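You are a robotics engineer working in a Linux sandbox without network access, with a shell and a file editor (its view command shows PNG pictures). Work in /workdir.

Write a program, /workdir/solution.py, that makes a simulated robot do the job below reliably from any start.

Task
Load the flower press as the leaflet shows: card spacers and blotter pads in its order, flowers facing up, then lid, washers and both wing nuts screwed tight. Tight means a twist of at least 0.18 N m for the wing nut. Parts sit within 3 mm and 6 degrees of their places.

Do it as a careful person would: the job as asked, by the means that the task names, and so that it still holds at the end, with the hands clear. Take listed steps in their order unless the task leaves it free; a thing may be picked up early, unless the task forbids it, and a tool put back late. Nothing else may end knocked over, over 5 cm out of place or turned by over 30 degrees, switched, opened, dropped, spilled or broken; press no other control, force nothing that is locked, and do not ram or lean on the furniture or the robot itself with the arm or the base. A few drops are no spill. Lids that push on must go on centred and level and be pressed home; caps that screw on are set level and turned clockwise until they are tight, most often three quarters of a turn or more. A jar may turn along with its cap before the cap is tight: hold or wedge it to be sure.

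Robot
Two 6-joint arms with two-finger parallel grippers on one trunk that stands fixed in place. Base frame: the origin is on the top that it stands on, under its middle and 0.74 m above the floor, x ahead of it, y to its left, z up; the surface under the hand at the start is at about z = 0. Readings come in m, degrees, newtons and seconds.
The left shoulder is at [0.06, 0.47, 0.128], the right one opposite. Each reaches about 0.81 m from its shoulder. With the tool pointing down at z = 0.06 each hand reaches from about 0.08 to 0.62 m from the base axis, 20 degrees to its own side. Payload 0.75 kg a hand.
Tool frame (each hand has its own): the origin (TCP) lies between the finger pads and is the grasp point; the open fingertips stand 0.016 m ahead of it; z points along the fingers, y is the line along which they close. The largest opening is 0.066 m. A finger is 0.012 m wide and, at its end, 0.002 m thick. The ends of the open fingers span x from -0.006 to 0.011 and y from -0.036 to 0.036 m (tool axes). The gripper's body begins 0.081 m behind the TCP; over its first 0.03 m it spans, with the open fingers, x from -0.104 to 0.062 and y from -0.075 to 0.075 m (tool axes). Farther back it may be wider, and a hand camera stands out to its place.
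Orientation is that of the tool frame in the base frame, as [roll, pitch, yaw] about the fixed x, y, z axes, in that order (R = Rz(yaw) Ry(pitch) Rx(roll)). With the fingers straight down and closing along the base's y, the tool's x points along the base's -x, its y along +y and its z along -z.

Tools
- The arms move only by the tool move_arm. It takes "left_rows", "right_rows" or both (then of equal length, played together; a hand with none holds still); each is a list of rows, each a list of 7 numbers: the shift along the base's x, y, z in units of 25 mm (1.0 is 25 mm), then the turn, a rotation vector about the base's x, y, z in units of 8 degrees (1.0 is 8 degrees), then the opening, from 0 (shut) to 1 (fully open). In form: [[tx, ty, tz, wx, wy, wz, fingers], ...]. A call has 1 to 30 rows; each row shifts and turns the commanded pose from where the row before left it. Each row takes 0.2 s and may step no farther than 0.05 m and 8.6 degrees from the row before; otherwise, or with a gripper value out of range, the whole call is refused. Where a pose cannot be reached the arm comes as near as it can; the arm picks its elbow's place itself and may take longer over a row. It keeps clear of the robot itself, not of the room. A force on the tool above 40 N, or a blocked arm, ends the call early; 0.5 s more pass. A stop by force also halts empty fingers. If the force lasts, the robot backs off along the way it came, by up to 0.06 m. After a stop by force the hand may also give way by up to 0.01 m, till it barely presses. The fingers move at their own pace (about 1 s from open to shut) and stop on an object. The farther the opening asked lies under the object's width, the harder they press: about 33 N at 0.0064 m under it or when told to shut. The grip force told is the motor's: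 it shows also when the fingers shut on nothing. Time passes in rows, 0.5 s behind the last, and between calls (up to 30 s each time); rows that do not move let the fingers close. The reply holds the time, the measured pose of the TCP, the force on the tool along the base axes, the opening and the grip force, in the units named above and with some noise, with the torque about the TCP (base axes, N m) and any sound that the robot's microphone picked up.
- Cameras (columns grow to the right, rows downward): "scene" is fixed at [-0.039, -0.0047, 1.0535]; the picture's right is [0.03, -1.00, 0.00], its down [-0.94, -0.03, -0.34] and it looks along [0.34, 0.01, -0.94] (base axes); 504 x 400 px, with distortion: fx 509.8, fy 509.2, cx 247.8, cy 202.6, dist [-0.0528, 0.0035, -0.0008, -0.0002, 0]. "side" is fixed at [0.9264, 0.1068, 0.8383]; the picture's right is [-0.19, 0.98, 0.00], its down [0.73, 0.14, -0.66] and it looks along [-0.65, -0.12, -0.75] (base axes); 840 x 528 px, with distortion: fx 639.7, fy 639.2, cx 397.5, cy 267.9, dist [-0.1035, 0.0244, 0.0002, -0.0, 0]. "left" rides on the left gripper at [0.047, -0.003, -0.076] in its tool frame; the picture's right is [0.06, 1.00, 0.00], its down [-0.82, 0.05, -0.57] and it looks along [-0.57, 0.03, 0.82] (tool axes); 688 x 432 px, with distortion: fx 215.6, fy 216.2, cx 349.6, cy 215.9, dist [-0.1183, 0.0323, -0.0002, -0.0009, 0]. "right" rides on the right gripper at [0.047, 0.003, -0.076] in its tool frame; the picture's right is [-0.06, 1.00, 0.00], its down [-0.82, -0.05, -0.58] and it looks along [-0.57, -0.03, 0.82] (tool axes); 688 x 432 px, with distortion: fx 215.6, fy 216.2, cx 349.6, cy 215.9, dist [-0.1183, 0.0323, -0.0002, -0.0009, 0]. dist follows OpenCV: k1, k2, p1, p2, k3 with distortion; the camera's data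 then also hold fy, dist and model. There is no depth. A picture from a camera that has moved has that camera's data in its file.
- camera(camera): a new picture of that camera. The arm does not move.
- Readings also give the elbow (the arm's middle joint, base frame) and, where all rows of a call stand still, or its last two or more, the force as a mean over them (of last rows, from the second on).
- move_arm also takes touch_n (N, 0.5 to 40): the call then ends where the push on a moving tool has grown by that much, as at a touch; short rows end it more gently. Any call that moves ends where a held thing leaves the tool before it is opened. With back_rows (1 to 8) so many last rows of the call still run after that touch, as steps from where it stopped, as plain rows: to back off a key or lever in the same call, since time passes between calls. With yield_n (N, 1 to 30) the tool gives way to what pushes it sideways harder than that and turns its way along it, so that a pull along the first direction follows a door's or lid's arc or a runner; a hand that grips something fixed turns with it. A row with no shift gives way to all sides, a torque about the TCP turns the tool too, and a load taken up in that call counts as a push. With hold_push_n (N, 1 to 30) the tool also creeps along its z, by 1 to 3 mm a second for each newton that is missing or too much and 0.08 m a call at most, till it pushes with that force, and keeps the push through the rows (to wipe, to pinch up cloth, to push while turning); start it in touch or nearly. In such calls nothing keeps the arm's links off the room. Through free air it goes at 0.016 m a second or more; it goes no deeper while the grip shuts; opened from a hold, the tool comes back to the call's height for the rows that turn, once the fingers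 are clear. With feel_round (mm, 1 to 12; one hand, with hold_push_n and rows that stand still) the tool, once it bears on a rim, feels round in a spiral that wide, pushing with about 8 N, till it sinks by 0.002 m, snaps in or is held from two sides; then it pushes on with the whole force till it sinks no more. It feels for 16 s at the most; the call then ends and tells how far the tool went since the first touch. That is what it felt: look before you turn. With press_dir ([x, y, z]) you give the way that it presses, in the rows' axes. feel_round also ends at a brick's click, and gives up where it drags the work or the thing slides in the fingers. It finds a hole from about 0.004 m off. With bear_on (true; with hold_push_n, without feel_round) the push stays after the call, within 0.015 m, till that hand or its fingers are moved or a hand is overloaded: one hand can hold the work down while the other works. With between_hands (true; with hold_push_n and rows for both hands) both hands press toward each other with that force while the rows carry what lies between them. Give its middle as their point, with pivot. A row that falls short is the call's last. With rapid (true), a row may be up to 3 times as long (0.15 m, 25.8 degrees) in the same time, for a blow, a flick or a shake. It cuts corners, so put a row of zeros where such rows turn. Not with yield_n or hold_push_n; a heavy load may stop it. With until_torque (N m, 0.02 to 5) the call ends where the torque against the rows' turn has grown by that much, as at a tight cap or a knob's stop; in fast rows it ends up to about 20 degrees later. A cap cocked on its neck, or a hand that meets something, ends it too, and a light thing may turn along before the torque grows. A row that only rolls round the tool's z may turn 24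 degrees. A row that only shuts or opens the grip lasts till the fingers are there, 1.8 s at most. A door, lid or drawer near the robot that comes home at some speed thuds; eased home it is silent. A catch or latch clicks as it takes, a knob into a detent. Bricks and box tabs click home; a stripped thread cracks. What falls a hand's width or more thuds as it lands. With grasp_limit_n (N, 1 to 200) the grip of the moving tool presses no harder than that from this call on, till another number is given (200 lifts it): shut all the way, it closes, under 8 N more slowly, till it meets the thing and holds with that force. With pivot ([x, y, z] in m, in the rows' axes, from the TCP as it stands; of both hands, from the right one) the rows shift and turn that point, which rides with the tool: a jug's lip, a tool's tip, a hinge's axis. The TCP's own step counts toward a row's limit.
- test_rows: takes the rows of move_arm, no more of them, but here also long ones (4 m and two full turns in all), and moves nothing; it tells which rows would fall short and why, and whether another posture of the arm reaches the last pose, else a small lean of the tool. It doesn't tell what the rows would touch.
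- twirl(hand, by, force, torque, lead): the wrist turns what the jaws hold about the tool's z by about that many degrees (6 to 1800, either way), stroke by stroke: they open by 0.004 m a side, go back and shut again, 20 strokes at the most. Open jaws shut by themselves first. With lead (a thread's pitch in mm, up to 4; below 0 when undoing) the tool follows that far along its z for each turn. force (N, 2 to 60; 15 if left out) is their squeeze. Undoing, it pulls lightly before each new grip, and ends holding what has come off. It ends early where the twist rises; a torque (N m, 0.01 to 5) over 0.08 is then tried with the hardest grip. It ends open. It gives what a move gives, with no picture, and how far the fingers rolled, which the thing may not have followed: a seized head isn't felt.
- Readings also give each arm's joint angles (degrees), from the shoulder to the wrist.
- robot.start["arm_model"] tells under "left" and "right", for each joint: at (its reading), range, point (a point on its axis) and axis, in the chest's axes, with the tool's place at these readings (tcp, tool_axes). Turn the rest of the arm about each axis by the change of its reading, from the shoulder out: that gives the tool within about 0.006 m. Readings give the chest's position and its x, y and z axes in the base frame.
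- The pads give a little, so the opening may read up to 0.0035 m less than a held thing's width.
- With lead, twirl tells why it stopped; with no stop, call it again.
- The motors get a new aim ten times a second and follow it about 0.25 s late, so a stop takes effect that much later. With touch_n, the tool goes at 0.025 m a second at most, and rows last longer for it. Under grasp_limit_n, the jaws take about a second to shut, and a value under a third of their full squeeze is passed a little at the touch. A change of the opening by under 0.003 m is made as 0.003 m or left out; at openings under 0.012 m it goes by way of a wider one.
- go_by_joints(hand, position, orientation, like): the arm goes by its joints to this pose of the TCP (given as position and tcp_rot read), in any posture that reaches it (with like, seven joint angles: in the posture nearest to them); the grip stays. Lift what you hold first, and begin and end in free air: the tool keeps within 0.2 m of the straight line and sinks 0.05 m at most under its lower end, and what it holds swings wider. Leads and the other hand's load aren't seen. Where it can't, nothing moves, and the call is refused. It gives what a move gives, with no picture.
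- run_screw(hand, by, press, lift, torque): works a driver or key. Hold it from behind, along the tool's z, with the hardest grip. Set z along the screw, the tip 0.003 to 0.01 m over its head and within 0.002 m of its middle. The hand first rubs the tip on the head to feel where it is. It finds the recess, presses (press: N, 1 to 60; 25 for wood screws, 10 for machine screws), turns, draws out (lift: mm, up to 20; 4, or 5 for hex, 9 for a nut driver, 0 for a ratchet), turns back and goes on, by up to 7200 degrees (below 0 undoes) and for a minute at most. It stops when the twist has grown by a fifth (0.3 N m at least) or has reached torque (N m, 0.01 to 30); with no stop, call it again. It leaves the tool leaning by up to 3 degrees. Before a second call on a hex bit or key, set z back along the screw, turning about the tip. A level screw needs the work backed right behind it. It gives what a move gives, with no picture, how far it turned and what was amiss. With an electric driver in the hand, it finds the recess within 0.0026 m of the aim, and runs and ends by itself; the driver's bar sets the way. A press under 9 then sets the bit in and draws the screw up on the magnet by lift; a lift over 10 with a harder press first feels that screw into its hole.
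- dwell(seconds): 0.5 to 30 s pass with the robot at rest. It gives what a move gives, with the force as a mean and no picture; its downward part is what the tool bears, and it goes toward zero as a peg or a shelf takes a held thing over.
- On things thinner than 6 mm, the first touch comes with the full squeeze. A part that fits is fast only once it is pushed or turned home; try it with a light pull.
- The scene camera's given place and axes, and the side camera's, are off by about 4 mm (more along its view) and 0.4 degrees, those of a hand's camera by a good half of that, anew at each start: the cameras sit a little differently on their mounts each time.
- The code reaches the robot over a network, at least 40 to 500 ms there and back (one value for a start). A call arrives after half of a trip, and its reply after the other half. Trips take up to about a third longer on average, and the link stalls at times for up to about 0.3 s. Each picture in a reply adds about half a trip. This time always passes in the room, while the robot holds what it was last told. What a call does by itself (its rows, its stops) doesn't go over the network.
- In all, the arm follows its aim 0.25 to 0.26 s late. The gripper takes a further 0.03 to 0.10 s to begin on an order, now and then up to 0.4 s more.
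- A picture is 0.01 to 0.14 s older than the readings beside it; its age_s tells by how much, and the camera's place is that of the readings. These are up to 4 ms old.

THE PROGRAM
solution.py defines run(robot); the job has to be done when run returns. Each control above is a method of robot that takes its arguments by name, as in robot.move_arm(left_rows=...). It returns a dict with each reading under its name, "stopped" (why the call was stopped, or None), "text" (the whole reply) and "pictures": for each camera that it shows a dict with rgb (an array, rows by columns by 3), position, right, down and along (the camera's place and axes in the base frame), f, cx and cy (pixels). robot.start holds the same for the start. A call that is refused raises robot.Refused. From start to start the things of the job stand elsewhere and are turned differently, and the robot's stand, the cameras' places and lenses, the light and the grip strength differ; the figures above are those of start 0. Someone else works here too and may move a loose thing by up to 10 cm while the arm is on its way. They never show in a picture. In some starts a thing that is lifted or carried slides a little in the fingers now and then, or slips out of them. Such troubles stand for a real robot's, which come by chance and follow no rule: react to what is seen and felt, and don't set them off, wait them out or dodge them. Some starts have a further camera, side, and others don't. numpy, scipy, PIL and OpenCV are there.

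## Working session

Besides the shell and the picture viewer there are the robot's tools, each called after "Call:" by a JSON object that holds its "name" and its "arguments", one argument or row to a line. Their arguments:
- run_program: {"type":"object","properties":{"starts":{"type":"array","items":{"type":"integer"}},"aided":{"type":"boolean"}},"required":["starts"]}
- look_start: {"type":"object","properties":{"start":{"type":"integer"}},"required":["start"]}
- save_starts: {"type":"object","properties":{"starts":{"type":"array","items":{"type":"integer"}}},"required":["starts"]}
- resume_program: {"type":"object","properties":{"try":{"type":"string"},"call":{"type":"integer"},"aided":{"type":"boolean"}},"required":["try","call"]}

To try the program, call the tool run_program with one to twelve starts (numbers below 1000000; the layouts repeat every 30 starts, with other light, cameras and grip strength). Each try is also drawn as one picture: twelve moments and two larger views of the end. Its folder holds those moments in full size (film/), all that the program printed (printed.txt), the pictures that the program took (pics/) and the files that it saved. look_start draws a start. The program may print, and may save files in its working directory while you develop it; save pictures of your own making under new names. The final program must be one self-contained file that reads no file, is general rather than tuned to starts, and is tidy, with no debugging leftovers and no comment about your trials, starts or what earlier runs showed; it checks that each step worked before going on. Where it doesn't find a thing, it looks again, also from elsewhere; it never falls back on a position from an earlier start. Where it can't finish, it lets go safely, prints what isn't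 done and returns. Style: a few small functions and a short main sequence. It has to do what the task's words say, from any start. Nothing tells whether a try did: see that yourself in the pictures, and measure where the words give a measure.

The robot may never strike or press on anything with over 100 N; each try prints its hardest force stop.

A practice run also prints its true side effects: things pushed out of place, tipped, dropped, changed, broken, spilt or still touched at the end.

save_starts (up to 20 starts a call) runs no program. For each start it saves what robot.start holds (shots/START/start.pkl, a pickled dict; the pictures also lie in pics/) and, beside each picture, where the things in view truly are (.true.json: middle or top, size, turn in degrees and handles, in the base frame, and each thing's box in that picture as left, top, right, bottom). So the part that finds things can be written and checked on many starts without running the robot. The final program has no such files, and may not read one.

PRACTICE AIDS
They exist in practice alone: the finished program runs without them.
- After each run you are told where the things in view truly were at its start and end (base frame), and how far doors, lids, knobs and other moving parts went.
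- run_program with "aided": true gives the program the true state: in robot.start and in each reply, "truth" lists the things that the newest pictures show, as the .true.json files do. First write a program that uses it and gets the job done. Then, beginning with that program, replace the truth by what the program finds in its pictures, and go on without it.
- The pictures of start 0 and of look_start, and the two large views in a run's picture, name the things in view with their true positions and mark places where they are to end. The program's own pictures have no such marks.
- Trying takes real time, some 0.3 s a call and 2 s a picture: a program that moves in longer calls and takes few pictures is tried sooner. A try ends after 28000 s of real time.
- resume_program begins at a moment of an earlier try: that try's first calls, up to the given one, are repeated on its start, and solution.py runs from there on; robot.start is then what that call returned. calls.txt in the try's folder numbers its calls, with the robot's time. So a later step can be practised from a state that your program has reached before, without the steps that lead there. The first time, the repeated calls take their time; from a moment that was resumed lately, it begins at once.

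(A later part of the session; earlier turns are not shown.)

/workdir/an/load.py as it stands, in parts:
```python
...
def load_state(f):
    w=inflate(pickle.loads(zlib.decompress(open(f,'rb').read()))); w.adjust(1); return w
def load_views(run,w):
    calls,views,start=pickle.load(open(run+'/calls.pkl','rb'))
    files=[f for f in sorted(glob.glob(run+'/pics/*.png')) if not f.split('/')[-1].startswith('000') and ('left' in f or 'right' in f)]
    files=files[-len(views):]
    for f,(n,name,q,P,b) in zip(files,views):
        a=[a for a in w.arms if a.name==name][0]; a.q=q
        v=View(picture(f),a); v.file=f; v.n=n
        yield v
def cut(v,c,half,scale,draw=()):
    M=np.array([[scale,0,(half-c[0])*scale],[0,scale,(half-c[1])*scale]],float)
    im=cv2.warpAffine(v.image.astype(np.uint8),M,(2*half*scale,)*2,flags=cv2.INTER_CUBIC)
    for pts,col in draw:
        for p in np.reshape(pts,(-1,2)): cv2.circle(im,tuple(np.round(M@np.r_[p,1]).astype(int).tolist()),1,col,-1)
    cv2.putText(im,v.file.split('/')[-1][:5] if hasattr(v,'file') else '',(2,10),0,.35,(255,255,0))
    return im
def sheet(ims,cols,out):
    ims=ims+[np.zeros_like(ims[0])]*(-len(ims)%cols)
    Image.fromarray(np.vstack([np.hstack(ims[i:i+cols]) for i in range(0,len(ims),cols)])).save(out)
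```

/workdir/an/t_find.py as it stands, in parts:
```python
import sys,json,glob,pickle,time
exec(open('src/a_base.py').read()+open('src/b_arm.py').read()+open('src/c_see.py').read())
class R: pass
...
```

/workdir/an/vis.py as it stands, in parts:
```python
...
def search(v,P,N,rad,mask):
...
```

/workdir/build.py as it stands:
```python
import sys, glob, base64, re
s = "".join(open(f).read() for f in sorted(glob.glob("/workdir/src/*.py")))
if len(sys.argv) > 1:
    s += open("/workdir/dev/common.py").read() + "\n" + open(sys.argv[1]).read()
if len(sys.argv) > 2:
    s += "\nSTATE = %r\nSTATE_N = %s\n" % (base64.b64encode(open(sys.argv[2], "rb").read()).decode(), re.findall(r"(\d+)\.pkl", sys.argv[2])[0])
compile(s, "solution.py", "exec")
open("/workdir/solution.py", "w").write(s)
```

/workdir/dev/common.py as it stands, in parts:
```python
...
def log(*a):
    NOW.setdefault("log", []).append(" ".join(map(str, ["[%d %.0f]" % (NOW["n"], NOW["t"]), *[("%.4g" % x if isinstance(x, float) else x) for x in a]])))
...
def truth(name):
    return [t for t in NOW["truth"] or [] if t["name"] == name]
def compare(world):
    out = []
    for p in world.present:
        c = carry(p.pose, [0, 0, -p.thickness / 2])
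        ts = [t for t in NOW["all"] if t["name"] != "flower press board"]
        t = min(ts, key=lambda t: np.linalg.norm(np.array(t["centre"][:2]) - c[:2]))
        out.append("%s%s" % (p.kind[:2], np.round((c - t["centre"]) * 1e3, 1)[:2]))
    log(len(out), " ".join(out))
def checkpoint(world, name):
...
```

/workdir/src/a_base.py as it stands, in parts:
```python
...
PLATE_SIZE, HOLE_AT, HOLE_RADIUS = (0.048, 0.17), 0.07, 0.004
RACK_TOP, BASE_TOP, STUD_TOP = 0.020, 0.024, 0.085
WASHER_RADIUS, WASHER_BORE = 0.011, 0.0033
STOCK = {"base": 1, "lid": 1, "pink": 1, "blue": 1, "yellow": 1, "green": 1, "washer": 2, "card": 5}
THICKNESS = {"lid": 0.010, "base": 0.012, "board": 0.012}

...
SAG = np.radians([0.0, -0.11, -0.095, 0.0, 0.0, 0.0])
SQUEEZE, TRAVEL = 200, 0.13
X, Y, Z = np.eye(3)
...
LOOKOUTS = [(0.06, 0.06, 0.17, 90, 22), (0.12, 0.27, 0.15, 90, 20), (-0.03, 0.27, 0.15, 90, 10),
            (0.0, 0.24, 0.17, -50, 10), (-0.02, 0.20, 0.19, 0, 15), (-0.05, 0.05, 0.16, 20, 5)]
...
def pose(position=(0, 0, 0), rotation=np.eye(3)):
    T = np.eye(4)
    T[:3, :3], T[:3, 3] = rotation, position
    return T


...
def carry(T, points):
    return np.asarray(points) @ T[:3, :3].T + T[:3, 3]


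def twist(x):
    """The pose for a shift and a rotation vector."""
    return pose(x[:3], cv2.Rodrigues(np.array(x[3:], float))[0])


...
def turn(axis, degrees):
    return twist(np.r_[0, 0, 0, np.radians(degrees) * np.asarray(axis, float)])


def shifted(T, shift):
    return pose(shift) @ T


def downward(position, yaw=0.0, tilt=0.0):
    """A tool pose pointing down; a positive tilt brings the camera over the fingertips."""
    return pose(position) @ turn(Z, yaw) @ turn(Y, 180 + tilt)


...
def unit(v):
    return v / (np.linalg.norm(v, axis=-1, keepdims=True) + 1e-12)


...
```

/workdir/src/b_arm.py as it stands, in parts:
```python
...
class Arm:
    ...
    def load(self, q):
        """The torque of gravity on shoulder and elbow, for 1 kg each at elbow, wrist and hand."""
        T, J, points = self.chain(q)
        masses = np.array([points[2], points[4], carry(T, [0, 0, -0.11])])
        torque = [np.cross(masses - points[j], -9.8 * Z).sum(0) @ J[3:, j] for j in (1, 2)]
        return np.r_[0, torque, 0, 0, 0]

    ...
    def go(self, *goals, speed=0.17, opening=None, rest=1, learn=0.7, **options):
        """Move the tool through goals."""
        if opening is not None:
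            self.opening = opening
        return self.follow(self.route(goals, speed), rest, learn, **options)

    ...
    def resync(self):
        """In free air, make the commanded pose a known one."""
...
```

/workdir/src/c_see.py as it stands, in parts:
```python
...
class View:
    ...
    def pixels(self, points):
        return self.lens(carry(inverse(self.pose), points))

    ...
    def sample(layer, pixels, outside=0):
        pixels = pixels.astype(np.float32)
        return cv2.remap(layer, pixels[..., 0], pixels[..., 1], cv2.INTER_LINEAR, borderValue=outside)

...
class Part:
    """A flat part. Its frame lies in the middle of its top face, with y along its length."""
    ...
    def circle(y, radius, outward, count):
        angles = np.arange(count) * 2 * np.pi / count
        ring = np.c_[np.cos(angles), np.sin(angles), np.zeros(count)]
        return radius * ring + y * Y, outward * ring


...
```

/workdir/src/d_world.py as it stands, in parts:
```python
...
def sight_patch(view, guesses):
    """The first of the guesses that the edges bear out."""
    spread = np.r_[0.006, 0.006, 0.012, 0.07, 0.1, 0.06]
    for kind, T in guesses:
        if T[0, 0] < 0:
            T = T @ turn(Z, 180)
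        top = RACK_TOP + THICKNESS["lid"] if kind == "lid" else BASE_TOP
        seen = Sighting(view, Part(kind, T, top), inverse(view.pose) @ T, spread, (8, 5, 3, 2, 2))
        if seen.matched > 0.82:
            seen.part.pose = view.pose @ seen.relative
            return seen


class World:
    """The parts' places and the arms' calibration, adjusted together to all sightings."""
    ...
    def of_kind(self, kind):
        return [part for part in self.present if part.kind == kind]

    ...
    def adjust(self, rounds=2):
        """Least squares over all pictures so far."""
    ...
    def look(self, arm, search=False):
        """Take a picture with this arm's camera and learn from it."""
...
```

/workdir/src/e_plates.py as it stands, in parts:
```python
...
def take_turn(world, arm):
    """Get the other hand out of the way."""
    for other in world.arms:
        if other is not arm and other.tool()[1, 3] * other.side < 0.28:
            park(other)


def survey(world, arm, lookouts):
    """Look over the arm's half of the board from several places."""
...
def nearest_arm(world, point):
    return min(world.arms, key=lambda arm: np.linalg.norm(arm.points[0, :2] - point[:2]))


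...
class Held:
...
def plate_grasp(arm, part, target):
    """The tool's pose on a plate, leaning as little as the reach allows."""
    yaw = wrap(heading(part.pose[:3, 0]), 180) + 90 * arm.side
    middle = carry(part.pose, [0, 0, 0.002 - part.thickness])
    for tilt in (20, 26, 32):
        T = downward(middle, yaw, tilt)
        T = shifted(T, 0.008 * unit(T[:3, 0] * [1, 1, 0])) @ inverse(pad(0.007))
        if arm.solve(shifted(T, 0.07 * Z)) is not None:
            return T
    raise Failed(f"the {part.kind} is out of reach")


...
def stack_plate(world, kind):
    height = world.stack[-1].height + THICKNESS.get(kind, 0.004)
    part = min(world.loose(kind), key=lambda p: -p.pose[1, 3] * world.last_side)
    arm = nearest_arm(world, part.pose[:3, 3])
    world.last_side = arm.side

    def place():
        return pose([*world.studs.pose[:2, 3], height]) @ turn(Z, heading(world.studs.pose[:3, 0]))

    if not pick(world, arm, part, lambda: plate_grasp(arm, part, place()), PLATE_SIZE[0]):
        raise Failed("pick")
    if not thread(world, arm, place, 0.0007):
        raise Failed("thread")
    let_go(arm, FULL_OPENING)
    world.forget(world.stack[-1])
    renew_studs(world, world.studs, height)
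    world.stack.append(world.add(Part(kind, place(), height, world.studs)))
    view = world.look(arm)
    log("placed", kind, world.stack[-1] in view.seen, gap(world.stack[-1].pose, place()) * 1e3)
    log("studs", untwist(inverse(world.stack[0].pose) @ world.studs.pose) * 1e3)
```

```bash
cd /workdir; cat > an/sum.py <<'E'
import sys,re
for run in sys.argv[1:]:
    print('==',run)
    for l in open(run+'/log.txt'):
        if re.search('look|studs|down None|placed \w+ True|aligned True',l): continue
        if 'held' in l and 'STOP' not in l: l=re.sub(r'\s+',' ',l); l=' '.join(l.split(' ')[:7])+'\n'
        print(re.sub(r' +',' ',l).rstrip()[:150],end=' | ' if re.search('gripped|held \[|entered',l) else '\n')
E
python3 an/sum.py runs/011_start5; grep "studs\|placed" runs/011_start2/log.txt | cut -c1-70 | head -24
```

```text
== runs/011_start5
[42 80] 13 bl[0.6 0.2] ye[1. 0.2] gr[0.6 0.5] li[0.9 0.3] ba[1. 0.2] wa[1. 0.4] ca[0.6 0.4] ca[1.1 0.7] wa[1.3 0.2] pi[1.2 0.1] ca[1.2 0.1] ca[1.1 0.1
[51 97] gripped card 0.0468 33.5 [-0.81 -0.45 0.61 -5.91 1.69 2.85] | [58 107] held [ -4.45 0.19 4.45 | [68 118] entered [-0.57 -0.71 -0.45 -3.93 1.49 1.75] | [82 140] gripped pink 0.0468 32.5 [-0.01 -0.35 -0.52 -4.41 6.09 -2.72] | [89 150] held [ -4.52 0.05 4.59 | [96 158] entered [-0.28 1.75 -1.1 2.04 1.8 -0.57] | [111 180] gripped card 0.0468 33.2 [-0.52 -0.08 0.63 0.45 3.24 -2.39] | [118 191] held [ -3.75 0.16 3.93 | [127 201] entered [ 0.35 -0.34 -0.56 0.11 -3.07 1.78] | [142 225] gripped blue 0.0468 32.8 [0.78 0.54 0.28 6.47 1.73 4.15] | [149 235] held [ -4.34 0.57 4.16 | [159 247] entered [ 1.26 0.26 -2.11 6.92 0.8 1.07] | [173 268] gripped card 0.0468 32.7 [ 0.71 0.26 0.25 4.19 0.92 -3.43] | [180 279] held [ -4.22 0.59 4.08 | [188 288] entered [ 0.72 2.32 -2.24 -0.67 8.98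 -3.19] | [204 314] gripped yellow 0.0468 32.5 [ 0.02 -1.37 -0.43 -0.11 -0.94 2.95] | [211 324] held [ -5.63 0.06 8.06 | [219 332] entered [ 0.67 -0.7 -1.25 -4.96 1.42 -3.72] | [233 354] gripped card 0.0468 33 [ 1.1 -0.34 0.13 -2.22 -1.32 2.46] | [240 364] held [ -4.78 0.1 4.38 | [246 371] entered [ 0.34 1.01 -0.66 2.3 -0.83 -1.66] | [262 397] gripped green 0.0468 33 [-0.16 -0.56 -0.14 0.59 0.88 -1.84] | [269 407] held [ -3.55 0.7 4.85 | [276 415] entered [-1.2 0.86 -2.16 3.28 1.92 -1.76] | [290 436] gripped card 0.0468 32.9 [-0.61 1.55 -0.02 6.8 1.97 4.82] | [297 446] held [ -5.16 0.68 3.51 | [302 452] entered [-0.6 -0.49 1.08 -1.38 -5.1 -7.07] | [318 480] gripped lid 0.0468 32.4 [-0.38 -0.28 0.93 -3.52 3.12 -1.73] | [325 491] held [ -1.54 -0.03 -2.1 | [331 497] entered [-0.31 0.55 -0.58 2.56 1.87 2.77] | [58 113] studs [ 0.06 -0.04 60.31  0.24 -0.55 -0.5 ]
[68 127] placed card True [-0.39  0.66  0.47 -3.63  0.19 -0.52]
[68 127] studs [ 0.49  1.22 60.42  0.74 -0.88 -1.61]
[84 153] studs [ 0.48  0.85 60.44  0.03 -1.39 -2.86]
[95 167] studs [ 0.48  0.86 60.43 -0.   -1.37 -2.84]
[111 189] placed pink True [ 1.16  0.32  0.55 -0.13 -0.22  2.44]
[111 189] studs [ 0.48  1.29 60.51  1.05  0.57 -0.75]
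[127 214] studs [ 0.53  0.96 60.52  0.49  0.17 -2.04]
[141 233] placed card True [-0.11  0.28 -0.17  1.74  0.4  -0.29]
[141 233] studs [ 0.17  1.32 60.5   1.03 -0.07 -1.79]
[158 262] studs [ 0.15  1.31 60.53  0.6  -0.09 -1.67]
[169 277] placed blue True [-0.32 -0.84  0.48 -2.03 -0.22  1.68]
[169 277] studs [-0.87  0.24 60.56  0.29  0.28 -0.94]
[185 303] studs [-0.9   0.01 60.55 -0.01  0.4  -1.41]
[199 322] placed card True [ 0.66  0.14  0.27 -1.12  0.33  0.84]
[199 322] studs [-0.81  0.19 60.57  0.13  0.29  1.53]
[216 351] studs [-0.75 -0.42 60.6  -0.33  0.36  1.66]
[226 365] placed yellow True [ 1.2   0.06  0.37 -0.38  0.23  1.37]
[226 365] studs [-0.23 -0.37 60.63  0.27  0.29  2.98]
[242 391] studs [-0.21 -0.4  60.64  0.18  0.2   2.7 ]
[254 407] placed card True [ 0.48  0.67 -0.29  1.08 -0.55  0.22]
[254 407] studs [-0.32  0.47 60.61  0.25  0.13  2.27]
[271 436] studs [-0.33  0.48 60.62  0.16  0.16  2.47]
[281 450] placed green True [-0.4  -0.73  0.16 -0.12  0.13  2.91]/workdir/an/sum.py:5: SyntaxWarning: invalid escape sequence '\w'
  if re.search('look|studs|down None|placed \w+ True|aligned True',l): continue
/workdir/an/sum.py:7: SyntaxWarning: invalid escape sequence '\['
  print(re.sub(r' +',' ',l).rstrip()[:150],end=' | ' if re.search('gripped|held \[|entered',l) else '\n')
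```

```bash
cd /workdir; cat > an/heights.py <<'E'
exec(open('/workdir/an/load.py').read())
for run in sys.argv[1:]:
    w=load_state(sorted(glob.glob(run+'/state*'),key=lambda f:int(f.split('_')[-1][:-4]))[-1])
    for p in w.stack: p.height=None
    w.adjust(4)
    print([round(p.pose[2,3]*1e3,1) for p in w.stack])
    calls,views,start=pickle.load(open(run+'/calls.pkl','rb'))
    T=[c[2]['truth'] for c in calls if c[2].get('truth')][-1]
    print(sorted((t['foot_top_z'],t['centre'][2]) for t in T))
    m=np.array([s.misfit for sh in w.shots for s in sh[2]]); print(len(m),np.percentile(m,[50,90,99]))
E
python3 an/heights.py runs/011_start2 runs/011_start5; tail -3 runs/011_start2/calls.txt | cut -c1-200
```

```text
[np.float64(25.3), np.float64(29.8), np.float64(34.2), np.float64(36.8), np.float64(42.0), np.float64(45.5), np.float64(49.6), np.float64(52.5), np.float64(57.2), np.float64(61.6), np.float64(70.8)]
[([-0.006, 0.018], 0.006), ([0.0, 0.02], 0.01), ([0.007, 0.028], 0.017), ([0.012, 0.085], 0.049), ([0.02, 0.024], 0.022), ([0.02, 0.024], 0.022), ([0.026, 0.03], 0.028), ([0.03, 0.034], 0.032), ([0.034, 0.038], 0.036), ([0.038, 0.042], 0.04), ([0.042, 0.046], 0.044), ([0.045, 0.049], 0.047), ([0.049, 0.053], 0.051), ([0.053, 0.057], 0.055), ([0.057, 0.061], 0.059), ([0.061, 0.071], 0.066)]
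213 [ 0.48  1.92 29.31]
[np.float64(25.6), np.float64(30.0), np.float64(34.2), np.float64(37.4), np.float64(41.7), np.float64(45.5), np.float64(49.8), np.float64(53.3), np.float64(57.4), np.float64(61.5), np.float64(71.3)]
[([-0.007, 0.024], 0.008), ([0.0, 0.02], 0.01), ([0.007, 0.028], 0.017), ([0.012, 0.085], 0.049), ([0.02, 0.024], 0.022), ([0.02, 0.024], 0.022), ([0.026, 0.03], 0.028), ([0.03, 0.034], 0.032), ([0.034, 0.038], 0.036), ([0.038, 0.042], 0.04), ([0.042, 0.046], 0.044), ([0.045, 0.049], 0.047), ([0.049, 0.053], 0.051), ([0.053, 0.057], 0.055), ([0.057, 0.061], 0.059), ([0.061, 0.071], 0.066)]
216 [ 0.57  2.45 20.91]
335 537.1 s move_arm
336 538.4 s dwell
337 538.7 s camera
```

```bash
cd /workdir; python3 - <<'E'
s=open('src/a_base.py').read()
s=s.replace("RACK_TOP, BASE_TOP, STUD_TOP = 0.020, 0.024, 0.085","RACK_TOP, BASE_TOP, STUD_TOP = 0.020, 0.026, 0.085")
s=s.replace('''THICKNESS = {"lid": 0.010, "base": 0.012, "board": 0.012}''','''THICKNESS = {"card": 0.004, "washer": 0.004, "lid": 0.010, "base": 0.014, "board": 0.012, "pad": 0.0038}''')
s=s.replace("TRAVEL = 200, 0.13","TRAVEL = 200, 0.125")
s+='''

def thickness(kind):
    return THICKNESS.get(kind, THICKNESS["pad"])


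def stored_height(kind):
    """The height of a part's top face where the kit holds it ready."""
    return BASE_TOP if kind == "base" else RACK_TOP + thickness(kind)
'''
open('src/a_base.py','w').write(s)
s=open('src/c_see.py').read()
s=s.replace("THICKNESS.get(kind, 0.004)","thickness(kind)").replace('''RACK_TOP + THICKNESS["lid"] if kind == "lid" else BASE_TOP''',"stored_height(kind)")
open('src/c_see.py','w').write(s)
s=open('src/d_world.py').read()
s=s.replace('''        top = RACK_TOP + THICKNESS["lid"] if kind == "lid" else BASE_TOP
''','').replace("Part(kind, T, top)","Part(kind, T, stored_height(kind))")
open('src/d_world.py','w').write(s)
s=open('src/e_plates.py').read()
s=s.replace("THICKNESS.get(kind, 0.004)","thickness(kind)").replace("shifted(T, 0.07 * Z)","shifted(T, (TRAVEL + 0.005 - T[2, 3]) * Z)")
open('src/e_plates.py','w').write(s)
E
cat > dev/t3.py <<'E'
def main(robot):
    world = World(robot)
    nuts = {tuple(t["centre"]) for t in truth("wing nut")}
    for arm in world.arms:
        arm.resync()
    for arm in world.arms:
        survey(world, arm, LOOKOUTS)
        nuts |= {tuple(t["centre"]) for t in truth("wing nut")}
    compare(world)
    for c in nuts:
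        c = np.array(c); arm = nearest_arm(world, c); take_turn(world, arm)
        close = np.linalg.norm(c[:2] - world.middle[:2]) > 0.14
        for yaw, tilt, h in ((0, 0, .1), (-70, 20, .1), (0, 25, .1), (90, 10, .1)) + (((90, 25, .035), (0, 25, .035), (-80, -20, .04), (0, -20, .04), (90, -20, .04)) if close else ()):
            T = downward([c[0], c[1], h], yaw * arm.side, tilt)
            T = shifted(T, -T[:3, 2] * 0.0) if tilt >= 0 else shifted(T, T[:3, 0] * [1, 1, 0] * 0.02)
            try:
                arm.go(T); world.look(arm); log("NUT", c, truth("wing nut"))
            except Failed as e: log(e)
        arm.go(downward([c[0], c[1], .13], 45 * arm.side, 0))
    checkpoint(world, "end")
E
python3 build.py dev/t3.py; python3 - <<'E'
import json,glob
for s in range(30):
    T={tuple(t['centre']):t for f in glob.glob(f'/workdir/shots/{s}/pics/*.true.json') for t in json.load(open(f))['things'] if t['name'] in('wing nut','press base')}
    b=[c for c,t in T.items() if t['name']=='press base'][0]
    print(s,b[:2],[(round(c[0]-b[0],3),round(c[1]-b[1],3),c[2],t['yaw'],t['tilt']) for c,t in T.items() if t['name']=='wing nut'])
E
```

```text
0 (0.33, -0.005) [(-0.125, 0.141, 0.006, 159.0, 98), (-0.118, 0.006, 0.005, -90.0, 115)]
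1 (0.33, -0.055) [(-0.134, -0.074, 0.006, -163.0, 98), (-0.086, -0.02, 0.017, 98.0, 115)]
2 (0.33, -0.055) [(-0.045, -0.031, 0.017, 96.0, 115), (-0.124, -0.35, 0.006, -121.0, 98)]
3 (0.33, -0.055) [(-0.077, 0.11, 0.017, -61.0, 115), (-0.126, 0.11, 0.006, 87.0, 98)]
4 (0.33, -0.055) [(0.003, -0.162, 0.017, -170.0, 115), (-0.129, 0.044, 0.006, 42.0, 98)]
5 (0.33, -0.055) [(-0.071, 0.011, 0.017, 111.0, 115), (-0.117, -0.158, 0.008, 14.0, 82)]
6 (0.33, -0.055) [(-0.07, -0.106, 0.017, 80.0, 115), (-0.115, -0.006, 0.005, 90.0, 115)]
7 (0.33, 0.045) [(-0.12, 0.248, 0.008, -5.0, 85), (-0.125, -0.255, 0.006, -76.0, 98)]
8 (0.33, -0.055) [(-0.095, 0.065, 0.017, 112.0, 115), (-0.128, -0.272, 0.006, -63.0, 98)]
9 (0.33, -0.055) [(-0.122, -0.066, 0.007, 145.0, 91), (-0.069, -0.101, 0.017, 140.0, 115)]
10 (0.33, -0.055) [(-0.098, -0.077, 0.017, 51.0, 115), (-0.13, -0.345, 0.006, 130.0, 98)]
11 (0.33, -0.005) [(-0.146, -0.048, 0.006, 176.0, 98), (-0.154, 0.072, 0.006, 157.0, 98)]
12 (0.33, -0.055) [(-0.121, 0.137, 0.006, 78.0, 98), (-0.126, 0.008, 0.006, -78.0, 98)]
13 (0.33, -0.055) [(-0.12, -0.167, 0.005, -90.0, 115), (-0.082, 0.0, 0.017, -167.0, 115)]
14 (0.28, 0.045) [(-0.063, -0.078, 0.017, -66.0, 115), (-0.002, 0.119, 0.017, 77.0, 115)]
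15 (0.33, -0.055) [(-0.111, -0.081, 0.01, 33.0, 74), (-0.158, 0.16, 0.006, 138.0, 98)]
16 (0.28, 0.045) [(-0.059, 0.129, 0.017, 119.0, 115), (-0.128, 0.055, 0.006, 2.0, 98)]
17 (0.28, -0.055) [(-0.133, 0.106, 0.006, -172.0, 98), (-0.147, -0.173, 0.006, -138.0, 98)]
18 (0.33, -0.055) [(-0.14, 0.039, 0.006, 52.0, 98), (-0.141, -0.139, 0.006, -96.0, 98)]
19 (0.33, -0.055) [(-0.144, 0.076, 0.006, 1.0, 98), (-0.155, -0.222, 0.006, -128.0, 98)]
20 (0.33, 0.045) [(-0.123, 0.253, 0.005, 144.0, 115), (-0.079, -0.174, 0.017, -104.0, 115)]
21 (0.33, -0.005) [(-0.112, 0.058, 0.009, 153.0, 78), (-0.04, 0.17, 0.017, 76.0, 115)]
22 (0.33, -0.055) [(-0.132, 0.116, 0.006, 178.0, 98), (-0.123, -0.189, 0.006, -177.0, 98)]
23 (0.33, -0.055) [(-0.144, 0.235, 0.006, 38.0, 98), (-0.143, 0.063, 0.006, 102.0, 98)]
24 (0.33, -0.055) [(-0.058, -0.12, 0.017, -121.0, 115), (-0.16, -0.303, 0.006, 136.0, 98)]
25 (0.28, 0.045) [(-0.061, 0.026, 0.017, 155.0, 115), (-0.119, -0.104, 0.008, 140.0, 84)]
26 (0.33, -0.055) [(-0.091, 0.154, 0.017, 159.0, 115), (-0.123, -0.253, 0.005, 1.0, 115)]
27 (0.28, -0.005) [(-0.13, 0.298, 0.006, 130.0, 98), (-0.128, -0.255, 0.006, 108.0, 98)]
28 (0.33, -0.055) [(-0.169, 0.119, 0.006, -120.0, 98), (-0.157, 0.06, 0.006, -110.0, 98)]
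29 (0.33, -0.055) [(-0.069, -0.13, 0.017, 179.0, 115), (-0.079, -0.018, 0.017, -134.0, 115)]
```

Call:
{"name": "run_program", "arguments": {
  "starts": [0,5,14,15,21,28],
  "aided": true
}}

```text
start 0: the program ran to its end; ended at 155 s after 84 calls; force stops 0; side effects: none; picture: runs/012_start0/film.png
truly, at the start (base frame, m): card spacer middle [0.342, 0.285, 0.022], turned -90.0 degrees; blotter pad middle [0.419, -0.295, 0.022], turned -90.0 degrees; card spacer middle [0.265, -0.295, 0.022], turned -90.0 degrees; blotter pad middle [0.265, 0.285, 0.022], turned -90.0 degrees; card spacer middle [0.496, 0.285, 0.022], turned -90.0 degrees; blotter pad middle [0.42, -0.005, 0.022], turned -90.0 degrees; card spacer middle [0.342, -0.295, 0.022], turned -90.0 degrees; blotter pad middle [0.419, 0.285, 0.022], turned -90.0 degrees; card spacer middle [0.496, -0.295, 0.022], turned -90.0 degrees; press lid middle [0.498, -0.005, 0.025], turned -90.0 degrees; nylon washer middle [0.41, 0.142, 0.022], turned -90.0 degrees; nylon washer middle [0.41, -0.152, 0.022], turned -90.0 degrees; wing nut middle [0.205, 0.136, 0.006], turned 159.0 degrees; wing nut middle [0.212, 0.001, 0.005], turned -90.0 degrees; press base middle [0.33, -0.005, 0.049], turned -90.0 degrees; flower press board middle [0.38, -0.005, 0.01], turned -90.0 degrees
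truly, at the end (base frame, m): card spacer middle [0.342, 0.285, 0.022], turned -90.0 degrees; blotter pad middle [0.419, -0.295, 0.022], turned -90.0 degrees; card spacer middle [0.265, -0.295, 0.022], turned -90.0 degrees; blotter pad middle [0.265, 0.285, 0.022], turned -90.0 degrees; card spacer middle [0.496, 0.285, 0.022], turned -90.0 degrees; blotter pad middle [0.42, -0.005, 0.022], turned -90.0 degrees; card spacer middle [0.342, -0.295, 0.022], turned -90.0 degrees; blotter pad middle [0.419, 0.285, 0.022], turned -90.0 degrees; card spacer middle [0.496, -0.295, 0.022], turned -90.0 degrees; press lid middle [0.498, -0.005, 0.025], turned -90.0 degrees; nylon washer middle [0.41, 0.142, 0.022], turned -90.0 degrees; nylon washer middle [0.41, -0.152, 0.022], turned -90.0 degrees; wing nut middle [0.205, 0.136, 0.006], turned 159.0 degrees; wing nut middle [0.212, 0.001, 0.005], turned -90.0 degrees; press base middle [0.33, -0.005, 0.049], turned -90.0 degrees; flower press board middle [0.38, -0.005, 0.01], turned -90.0 degrees

start 5: the program ran to its end; ended at 164 s after 83 calls; force stops 0; side effects: none; picture: runs/012_start5/film.png
truly, at the start (base frame, m): card spacer middle [0.342, 0.235, 0.022], turned -90.0 degrees; blotter pad middle [0.419, -0.345, 0.022], turned -90.0 degrees; card spacer middle [0.265, -0.345, 0.022], turned -90.0 degrees; blotter pad middle [0.265, 0.235, 0.022], turned -90.0 degrees; card spacer middle [0.496, 0.235, 0.022], turned -90.0 degrees; blotter pad middle [0.42, -0.055, 0.022], turned -90.0 degrees; card spacer middle [0.342, -0.345, 0.022], turned -90.0 degrees; blotter pad middle [0.419, 0.235, 0.022], turned -90.0 degrees; card spacer middle [0.496, -0.345, 0.022], turned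 -90.0 degrees; press lid middle [0.498, -0.055, 0.025], turned -90.0 degrees; nylon washer middle [0.41, 0.092, 0.022], turned -90.0 degrees; nylon washer middle [0.41, -0.202, 0.022], turned -90.0 degrees; wing nut middle [0.259, -0.044, 0.017], turned 111.0 degrees; wing nut middle [0.213, -0.213, 0.008], turned 14.0 degrees; press base middle [0.33, -0.055, 0.049], turned -90.0 degrees; flower press board middle [0.38, -0.055, 0.01], turned -90.0 degrees
truly, at the end (base frame, m): card spacer middle [0.342, 0.235, 0.022], turned -90.0 degrees; blotter pad middle [0.419, -0.345, 0.022], turned -90.0 degrees; card spacer middle [0.265, -0.345, 0.022], turned -90.0 degrees; blotter pad middle [0.265, 0.235, 0.022], turned -90.0 degrees; card spacer middle [0.496, 0.235, 0.022], turned -90.0 degrees; blotter pad middle [0.42, -0.055, 0.022], turned -90.0 degrees; card spacer middle [0.342, -0.345, 0.022], turned -90.0 degrees; blotter pad middle [0.419, 0.235, 0.022], turned -90.0 degrees; card spacer middle [0.496, -0.345, 0.022], turned -90.0 degrees; press lid middle [0.498, -0.055, 0.025], turned -90.0 degrees; nylon washer middle [0.41, 0.092, 0.022], turned -90.0 degrees; nylon washer middle [0.41, -0.202, 0.022], turned -90.0 degrees; wing nut middle [0.259, -0.044, 0.017], turned 111.0 degrees; wing nut middle [0.213, -0.213, 0.008], turned 14.0 degrees; press base middle [0.33, -0.055, 0.049], turned -90.0 degrees; flower press board middle [0.38, -0.055, 0.01], turned -90.0 degrees

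start 14: the program ran to its end; ended at 140 s after 71 calls; force stops 0; side effects: none; picture: runs/012_start14/film.png
truly, at the start (base frame, m): card spacer middle [0.292, 0.335, 0.022], turned -90.0 degrees; blotter pad middle [0.369, -0.245, 0.022], turned -90.0 degrees; card spacer middle [0.215, -0.245, 0.022], turned -90.0 degrees; blotter pad middle [0.215, 0.335, 0.022], turned -90.0 degrees; card spacer middle [0.446, 0.335, 0.022], turned -90.0 degrees; blotter pad middle [0.37, 0.045, 0.022], turned -90.0 degrees; card spacer middle [0.292, -0.245, 0.022], turned -90.0 degrees; blotter pad middle [0.369, 0.335, 0.022], turned -90.0 degrees; card spacer middle [0.446, -0.245, 0.022], turned -90.0 degrees; press lid middle [0.448, 0.045, 0.025], turned -90.0 degrees; nylon washer middle [0.36, 0.192, 0.022], turned -90.0 degrees; nylon washer middle [0.36, -0.102, 0.022], turned -90.0 degrees; wing nut middle [0.217, -0.033, 0.017], turned -66.0 degrees; wing nut middle [0.278, 0.164, 0.017], turned 77.0 degrees; press base middle [0.28, 0.045, 0.049], turned -90.0 degrees; flower press board middle [0.33, 0.045, 0.01], turned -90.0 degrees
truly, at the end (base frame, m): card spacer middle [0.292, 0.335, 0.022], turned -90.0 degrees; blotter pad middle [0.369, -0.245, 0.022], turned -90.0 degrees; card spacer middle [0.215, -0.245, 0.022], turned -90.0 degrees; blotter pad middle [0.215, 0.335, 0.022], turned -90.0 degrees; card spacer middle [0.446, 0.335, 0.022], turned -90.0 degrees; blotter pad middle [0.37, 0.045, 0.022], turned -90.0 degrees; card spacer middle [0.292, -0.245, 0.022], turned -90.0 degrees; blotter pad middle [0.369, 0.335, 0.022], turned -90.0 degrees; card spacer middle [0.446, -0.245, 0.022], turned -90.0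 degrees; press lid middle [0.448, 0.045, 0.025], turned -90.0 degrees; nylon washer middle [0.36, 0.192, 0.022], turned -90.0 degrees; nylon washer middle [0.36, -0.102, 0.022], turned -90.0 degrees; wing nut middle [0.217, -0.033, 0.017], turned -66.0 degrees; wing nut middle [0.278, 0.164, 0.017], turned 77.0 degrees; press base middle [0.28, 0.045, 0.049], turned -90.0 degrees; flower press board middle [0.33, 0.045, 0.01], turned -90.0 degrees

start 15: the program ran to its end; ended at 188 s after 100 calls; force stops 0; side effects: none; picture: runs/012_start15/film.png
truly, at the start (base frame, m): card spacer middle [0.342, 0.235, 0.022], turned -90.0 degrees; blotter pad middle [0.419, -0.345, 0.022], turned -90.0 degrees; card spacer middle [0.265, -0.345, 0.022], turned -90.0 degrees; blotter pad middle [0.265, 0.235, 0.022], turned -90.0 degrees; card spacer middle [0.496, 0.235, 0.022], turned -90.0 degrees; blotter pad middle [0.42, -0.055, 0.022], turned -90.0 degrees; card spacer middle [0.342, -0.345, 0.022], turned -90.0 degrees; blotter pad middle [0.419, 0.235, 0.022], turned -90.0 degrees; card spacer middle [0.496, -0.345, 0.022], turned -90.0 degrees; press lid middle [0.498, -0.055, 0.025], turned -90.0 degrees; nylon washer middle [0.41, 0.092, 0.022], turned -90.0 degrees; nylon washer middle [0.41, -0.202, 0.022], turned -90.0 degrees; wing nut middle [0.219, -0.136, 0.01], turned 33.0 degrees; wing nut middle [0.172, 0.105, 0.006], turned 138.0 degrees; press base middle [0.33, -0.055, 0.049], turned -90.0 degrees; flower press board middle [0.38, -0.055, 0.01], turned -90.0 degrees
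truly, at the end (base frame, m): card spacer middle [0.342, 0.235, 0.022], turned -90.0 degrees; blotter pad middle [0.419, -0.345, 0.022], turned -90.0 degrees; card spacer middle [0.265, -0.345, 0.022], turned -90.0 degrees; blotter pad middle [0.265, 0.235, 0.022], turned -90.0 degrees; card spacer middle [0.496, 0.235, 0.022], turned -90.0 degrees; blotter pad middle [0.42, -0.055, 0.022], turned -90.0 degrees; card spacer middle [0.342, -0.345, 0.022], turned -90.0 degrees; blotter pad middle [0.419, 0.235, 0.022], turned -90.0 degrees; card spacer middle [0.496, -0.345, 0.022], turned -90.0 degrees; press lid middle [0.498, -0.055, 0.025], turned -90.0 degrees; nylon washer middle [0.41, 0.092, 0.022], turned -90.0 degrees; nylon washer middle [0.41, -0.202, 0.022], turned -90.0 degrees; wing nut middle [0.219, -0.136, 0.01], turned 33.0 degrees; wing nut middle [0.172, 0.105, 0.006], turned 138.0 degrees; press base middle [0.33, -0.055, 0.049], turned -90.0 degrees; flower press board middle [0.38, -0.055, 0.01], turned -90.0 degrees

start 21: the program ran to its end; ended at 182 s after 84 calls; force stops 0; side effects: none; picture: runs/012_start21/film.png
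truly, at the start (base frame, m): card spacer middle [0.342, 0.285, 0.022], turned -90.0 degrees; blotter pad middle [0.419, -0.295, 0.022], turned -90.0 degrees; card spacer middle [0.265, -0.295, 0.022], turned -90.0 degrees; blotter pad middle [0.265, 0.285, 0.022], turned -90.0 degrees; card spacer middle [0.496, 0.285, 0.022], turned -90.0 degrees; blotter pad middle [0.42, -0.005, 0.022], turned -90.0 degrees; card spacer middle [0.342, -0.295, 0.022], turned -90.0 degrees; blotter pad middle [0.419, 0.285, 0.022], turned -90.0 degrees; card spacer middle [0.496, -0.295, 0.022], turned -90.0 degrees; press lid middle [0.498, -0.005, 0.025], turned -90.0 degrees; nylon washer middle [0.41, 0.142, 0.022], turned -90.0 degrees; nylon washer middle [0.41, -0.152, 0.022], turned -90.0 degrees; wing nut middle [0.218, 0.053, 0.009], turned 153.0 degrees; wing nut middle [0.29, 0.165, 0.017], turned 76.0 degrees; press base middle [0.33, -0.005, 0.049], turned -90.0 degrees; flower press board middle [0.38, -0.005, 0.01], turned -90.0 degrees
truly, at the end (base frame, m): card spacer middle [0.342, 0.285, 0.022], turned -90.0 degrees; blotter pad middle [0.419, -0.295, 0.022], turned -90.0 degrees; card spacer middle [0.265, -0.295, 0.022], turned -90.0 degrees; blotter pad middle [0.26, 0.292, 0.022], turned -82.0 degrees; card spacer middle [0.496, 0.285, 0.022], turned -90.0 degrees; blotter pad middle [0.42, -0.005, 0.022], turned -90.0 degrees; card spacer middle [0.342, -0.295, 0.022], turned -90.0 degrees; blotter pad middle [0.419, 0.285, 0.022], turned -90.0 degrees; card spacer middle [0.496, -0.295, 0.022], turned -90.0 degrees; press lid middle [0.498, -0.005, 0.025], turned -90.0 degrees; nylon washer middle [0.41, 0.142, 0.022], turned -90.0 degrees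; nylon washer middle [0.41, -0.152, 0.022], turned -90.0 degrees; wing nut middle [0.218, 0.053, 0.009], turned 153.0 degrees; wing nut middle [0.29, 0.165, 0.017], turned 76.0 degrees; press base middle [0.33, -0.005, 0.049], turned -90.0 degrees; flower press board middle [0.38, -0.005, 0.01], turned -90.0 degrees

start 28: the program ran to its end; ended at 213 s after 107 calls; force stops 0; side effects: none; picture: runs/012_start28/film.png
truly, at the start (base frame, m): card spacer middle [0.342, 0.235, 0.022], turned -90.0 degrees; blotter pad middle [0.419, -0.345, 0.022], turned -90.0 degrees; card spacer middle [0.265, -0.345, 0.022], turned -90.0 degrees; blotter pad middle [0.265, 0.235, 0.022], turned -90.0 degrees; card spacer middle [0.496, 0.235, 0.022], turned -90.0 degrees; blotter pad middle [0.42, -0.055, 0.022], turned -90.0 degrees; card spacer middle [0.342, -0.345, 0.022], turned -90.0 degrees; blotter pad middle [0.419, 0.235, 0.022], turned -90.0 degrees; card spacer middle [0.496, -0.345, 0.022], turned -90.0 degrees; press lid middle [0.498, -0.055, 0.025], turned -90.0 degrees; nylon washer middle [0.41, 0.092, 0.022], turned -90.0 degrees; nylon washer middle [0.41, -0.202, 0.022], turned -90.0 degrees; wing nut middle [0.161, 0.064, 0.006], turned -120.0 degrees; wing nut middle [0.173, 0.005, 0.006], turned -110.0 degrees; press base middle [0.33, -0.055, 0.049], turned -90.0 degrees; flower press board middle [0.38, -0.055, 0.01], turned -90.0 degrees
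truly, at the end (base frame, m): card spacer middle [0.342, 0.235, 0.022], turned -90.0 degrees; blotter pad middle [0.419, -0.345, 0.022], turned -90.0 degrees; card spacer middle [0.265, -0.345, 0.022], turned -90.0 degrees; blotter pad middle [0.265, 0.235, 0.022], turned -90.0 degrees; card spacer middle [0.496, 0.235, 0.022], turned -90.0 degrees; blotter pad middle [0.42, -0.055, 0.022], turned -90.0 degrees; card spacer middle [0.342, -0.345, 0.022], turned -90.0 degrees; blotter pad middle [0.419, 0.235, 0.022], turned -90.0 degrees; card spacer middle [0.496, -0.345, 0.022], turned -90.0 degrees; press lid middle [0.498, -0.055, 0.025], turned -90.0 degrees; nylon washer middle [0.41, 0.092, 0.022], turned -90.0 degrees; nylon washer middle [0.41, -0.202, 0.022], turned -90.0 degrees; wing nut middle [0.161, 0.064, 0.006], turned -120.0 degrees; wing nut middle [0.18, -0.008, 0.006], turned -94.0 degrees; press base middle [0.33, -0.055, 0.049], turned -90.0 degrees; flower press board middle [0.38, -0.055, 0.01], turned -90.0 degrees
```

```bash
cd /workdir; cat > an/nutpics.py <<'E'
exec(open('/workdir/an/load.py').read())
import re
def nut_views(run):
    w=load_state(glob.glob(run+'/state_end*')[0])
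    L={int(m[1]):np.array([float(x) for x in m[2].split()]) for m in re.finditer(r'\[(\d+) \d+\] NUT \[(.*?)\]',open(run+'/log.txt').read())}
    calls,views,start=pickle.load(open(run+'/calls.pkl','rb'))
    T={}
    for t in [t for t in start['truth']]+[t for c in calls for t in c[2].get('truth') or []]:
        if t['name']=='wing nut': T[tuple(t['centre'])]=t
    for v in load_views(run,w):
        if v.n in L:
            t=min(T.values(),key=lambda t:np.linalg.norm(t['centre'][:2]-L[v.n][:2]))
            b=[t for t in start['truth'] if t['name']=='press base'][0]['centre']
            off=np.r_[w.of_kind('base')[0].pose[:2,3]-b[:2],0]
            yield w,v,t,np.array(t['centre'])+off
if __name__=='__main__':
    ims=[]
    for run in sys.argv[1:]:
        for w,v,t,c in nut_views(run):
            d=np.linalg.norm(v.pose[:3,3]-c)
            if d<.14: ims.append(cut(v,v.pixels(c),44,3))
    print(len(ims)); sheet(ims[:20],5,'v/a.png')
E
python3 an/nutpics.py runs/012_start0 runs/012_start15 runs/012_start5; grep -h " 1[0-9] bl\| 1[0-9] ye\| 1[0-9] [a-z][a-z]\[" runs/012*/log.txt | cut -c1-230
```

```text
10
[42 74] 13 bl[-2.7  0.1] ye[-3.1 -0.4] gr[-2.5 -0.1] ba[-3.2 -0.2] wa[-2.8 -0.3] ca[-2.3 -0.2] ca[-2.6 -0. ] li[-2.9 -0.4] wa[-3.4 -0.5] pi[-3.7 -0.5] ca[-3.5 -0.9] ca[-3.8 -0.4] ca[-3.8 -0.2]
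[42 81] 13 ye[ 1.6 -1.6] gr[ 5.4 -1.6] li[ 1.6 -2.7] wa[-0.4 -1.6] wa[ 3.6 -1.5] ca[ 5.3 -0.7] ca[ 5.7 -2.8] bl[5.4 0.4] ba[ 1.4 -0.4] pi[-2.4 -1.8] ca[-2.2 -3. ] ca[-2.5 -0.9] ca[-2.4  0.2]
[42 77] 13 bl[-4.1  0.8] gr[-4.   1.7] wa[-3.2  1.5] ca[-3.8  2.3] ca[-4.   1.3] wa[-1.   1.9] pi[0.1 1.9] li[-2.2  2.6] ca[0.1 1.2] ca[0.2 2.4] ca[0.  0.6] ba[-2.   2.7] ye[-2.2  2.1]
[42 87] 13 bl[ 0.9 -1.4] ye[-0.4 -2.2] gr[ 0.9 -1.9] li[-0.4 -2.6] ba[-0.6 -1.7] wa[ 0.2 -2. ] ca[ 0.9 -2.1] ca[ 0.8 -1.6] wa[-1.  -2.3] pi[-1.5 -2.6] ca[-1.7 -2.2] ca[-1.3 -2.9] ca[-1.7 -1.9]
[42 82] 13 bl[ 0.7 -1.4] ye[-3.1 -3.8] gr[ 0.8 -3.5] wa[-1.1 -3.5] ca[ 1.  -4.6] ca[ 0.8 -2.6] wa[-5. -4.] pi[-6.9 -4.2] li[-3.1 -4.9] ba[-3.2 -2.7] ca[-6.8 -5.2] ca[-7.1 -3.2] ca[-7.1 -2.2]
[42 80] 13 bl[0.1 0.4] ye[0.7 0.4] gr[0.2 0.6] ba[0.6 0.3] wa[0.5 0.4] ca[0.1 0.5] ca[0.6 0.9] li[0.5 0.5] wa[0.8 0.4] pi[1.  0.4] ca[1.1 0.4] ca[0.9 0.3] ca[0.9 0.3]
```

View /workdir/v/a.png

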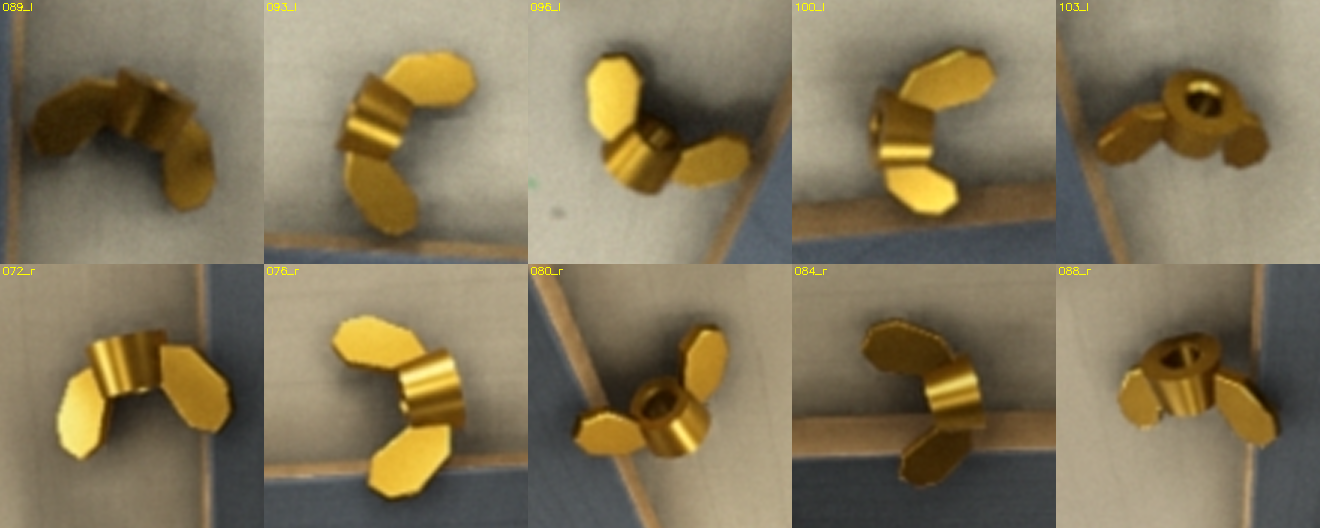

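```bash
cd /workdir; cat > src/f_nutsee.py <<'E'

# ---------------------------------------------------------------- wing nuts in pictures

def nut_pieces():
    """The corners of the hub and of both wings. The frame lies in the hub's base, x along the wings."""
    hub = np.vstack([Part.circle(0, radius, 1, 14)[0] + height * Z for radius, height in HUB])
    wing = np.array([[x, y, z] for x, z in WING for y in (-WING_HALF, WING_HALF)])
    return [hub, wing, wing * [-1, 1, 1]]


def brass(colour):
    """How surely each colour is that of brass."""
    return np.clip((-colour[..., 1] - 0.55) / 0.25, 0, 1) * (colour[..., 0] > 0.08) * (colour[..., 2] > -2.0)


class Silhouette:
    """The brass in a picture round a place, to be compared with a nut's outline."""

    def __init__(self, view, place, radius=0.028):
        self.view = view
        middle, distance = view.pixels(place), np.linalg.norm(view.pose[:3, 3] - place)
        self.scale = view.focal[0] / distance * 0.001
        steps = np.arange(-radius, radius, 0.001) * 1000 * self.scale
        grid = np.stack(np.meshgrid(steps, steps), -1) + middle
        seen = view.sample(cv2.GaussianBlur(brass(view.colour), (0, 0), 0.4 * self.scale), grid)
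        keep = view.sample(view.hidden, grid, 1) == 0
        keep &= np.linalg.norm(grid - middle, axis=2) < radius * 1000 * self.scale
        self.grid, self.seen = grid[keep].astype(np.float32), seen[keep]

    def drawn(self, T, blur=0.35):
        distance = np.full(len(self.grid), 1e3, np.float32)
        for piece in nut_pieces():
            hull = cv2.convexHull(self.view.pixels(carry(T, piece)).astype(np.float32))[:, 0]
            normals = unit((np.roll(hull, -1, 0) - hull)[:, ::-1] * np.float32([1, -1]))
            distance = np.minimum(distance, (self.grid @ normals.T - (hull * normals).sum(1)).max(1))
        return 0.5 - 0.5 * np.tanh(distance / (2 * blur * self.scale))

    def overlap(self, T):
        drawn = self.drawn(T)
        return np.minimum(drawn, self.seen).sum() / max(np.maximum(drawn, self.seen).sum(), 30)


def fit_nut(silhouettes, guess, spread, blurs=(1.0, 0.35)):
    """The nut's pose near guess; spread tells how far its middle may shift and turn, in the base's axes."""
    middle = carry(guess, NUT_MIDDLE)

    def moved(x):
        return pose(middle) @ twist(x * spread) @ pose(-middle) @ guess

    def errors(x, blur):
        return np.concatenate([x] + [(s.drawn(moved(x), blur) - s.seen) / 0.6 for s in silhouettes])

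    x = np.zeros(6)
    for blur in blurs:
        x = least_squares(lambda y: errors(y - 10, blur), x + 10, diff_step=0.003, max_nfev=8, xtol=1e-3).x - 10
    return moved(x), np.mean([s.overlap(moved(x)) for s in silhouettes])


def resting_nut(place, yaw, tilt, roll):
    """A nut with its middle over place, lying on the level of place."""
    T = turn(Z, yaw) @ turn(X, tilt) @ turn(Z, roll)
    lowest = carry(T, np.vstack(nut_pieces()))[:, 2].min()
    return shifted(T, place - np.r_[carry(T, NUT_MIDDLE)[:2], lowest])
E
python3 - <<'E'
s=open('/workdir/src/a_base.py').read()
s=s.replace('''STOCK = {''','''HUB = [(0.0075, 0.0), (0.006, 0.009)]
WING = np.array([(6, 3.5), (11, 5.5), (15.5, 10), (17, 15), (15, 19), (11, 18.5), (7.5, 14), (5.5, 8)]) / 1000
WING_HALF, NUT_MIDDLE = 0.0012, np.array([0, 0, 0.009])
STOCK = {''')
open('/workdir/src/a_base.py','w').write(s)
E
python3 build.py dev/t3.py; cat > an/nutshape.py <<'E'
__name__='x'
exec(open('/workdir/an/nutpics.py').read())
groups={}
for run in ('runs/012_start0','runs/012_start15','runs/012_start28'):
    for w,v,t,c in nut_views(run):
        if np.linalg.norm(v.pose[:3,3]-c)<.14: groups.setdefault((run,t['yaw'],t['tilt']),[]).append((v,c))
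G=[]
for k,g in groups.items():
    if len(g)<5: continue
    c=g[0][1]; S=[Silhouette(v,c) for v,_ in g]; t=time.time()
    cand=sorted([(-np.mean([s.overlap(T) for s in S]),i,T) for i,T in enumerate(resting_nut(c*[1,1,0],y,ti,r) for y in range(0,360,20) for ti,r in((115,0),(98,15),(98,-15),(80,35),(80,-35)))])
    T,o=max((fit_nut(S,T,np.r_[[.004]*3,[.3]*3]) for _,_,T in cand[:3]),key=lambda a:a[1])
    print(k,o,[round(s.overlap(T),2) for s in S],time.time()-t)
    if o>.7: G.append((S,T))
def setp(p):
    global HUB,WING,WING_HALF
    HUB=[(p[0],0),(p[1],p[2])]; WING_HALF=p[3]; WING=p[4:20].reshape(8,2)
p0=np.r_[.0075,.006,.009,.0012,WING.ravel()]
def res(x):
    setp(p0+(x[:20]-10)*1e-3)
    return np.concatenate([(x[:20]-10)*.3]+[s.drawn(T@twist((x[20+6*i:26+6*i]-10)*np.r_[[1e-3]*3,[.05]*3]))-s.seen for i,(S,T) in enumerate(G) for s in S])
x=least_squares(res,np.full(20+6*len(G),10.),diff_step=.005,max_nfev=15).x; res(x)
print(np.array(HUB)*1e3,WING_HALF*1e3,WING*1e3)
ims=[]
for i,(S,T) in enumerate(G):
    T=T@twist((x[20+6*i:26+6*i]-10)*np.r_[[1e-3]*3,[.05]*3])
    print('tilt',np.degrees(np.arccos(T[2,2])),'roll',np.degrees(np.arcsin(T[2,0])),'low',[carry(T,p)[:,2].min().round(4) for p in nut_pieces()],[round(s.overlap(T),2) for s in S])
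    for s in S: ims.append(cut(s.view,s.view.pixels(carry(T,NUT_MIDDLE)),44,3,[(s.view.pixels(carry(T,np.vstack(nut_pieces()))),(255,0,0))]))
sheet(ims[:10],5,'v/a.png')
E
python3 an/nutshape.py
```

```text
('runs/012_start0', 159.0, 98) 0.8370835319679324 [np.float64(0.83), np.float64(0.84), np.float64(0.87), np.float64(0.8), np.float64(0.85)] 4.1500701904296875
('runs/012_start28', -120.0, 98) 0.8354008720144426 [np.float64(0.81), np.float64(0.85), np.float64(0.81), np.float64(0.86), np.float64(0.84)] 3.9150984287261963
('runs/012_start28', -110.0, 98) 0.35586740014658075 [np.float64(0.42), np.float64(0.56), np.float64(0.23), np.float64(0.35), np.float64(0.25), np.float64(0.33)] 6.5494513511657715
[[7.42 0.  ]
 [5.31 8.58]] 1.261796818631844 [[ 5.59  1.24]
 [12.05  3.93]
 [16.64 10.38]
 [16.69 15.14]
 [14.   17.58]
 [11.43 17.37]
 [ 9.12 15.81]
 [ 4.17  7.57]]
tilt 96.43671229088757 roll -12.764935846573737 low [np.float64(-0.0002), np.float64(0.0006), np.float64(0.006)] [np.float64(0.91), np.float64(0.94), np.float64(0.93), np.float64(0.88), np.float64(0.9)]
tilt 95.39230963016456 roll -0.33359275214201894 low [np.float64(0.0), np.float64(0.0042), np.float64(0.0044)] [np.float64(0.89), np.float64(0.92), np.float64(0.88), np.float64(0.91), np.float64(0.9)]
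```

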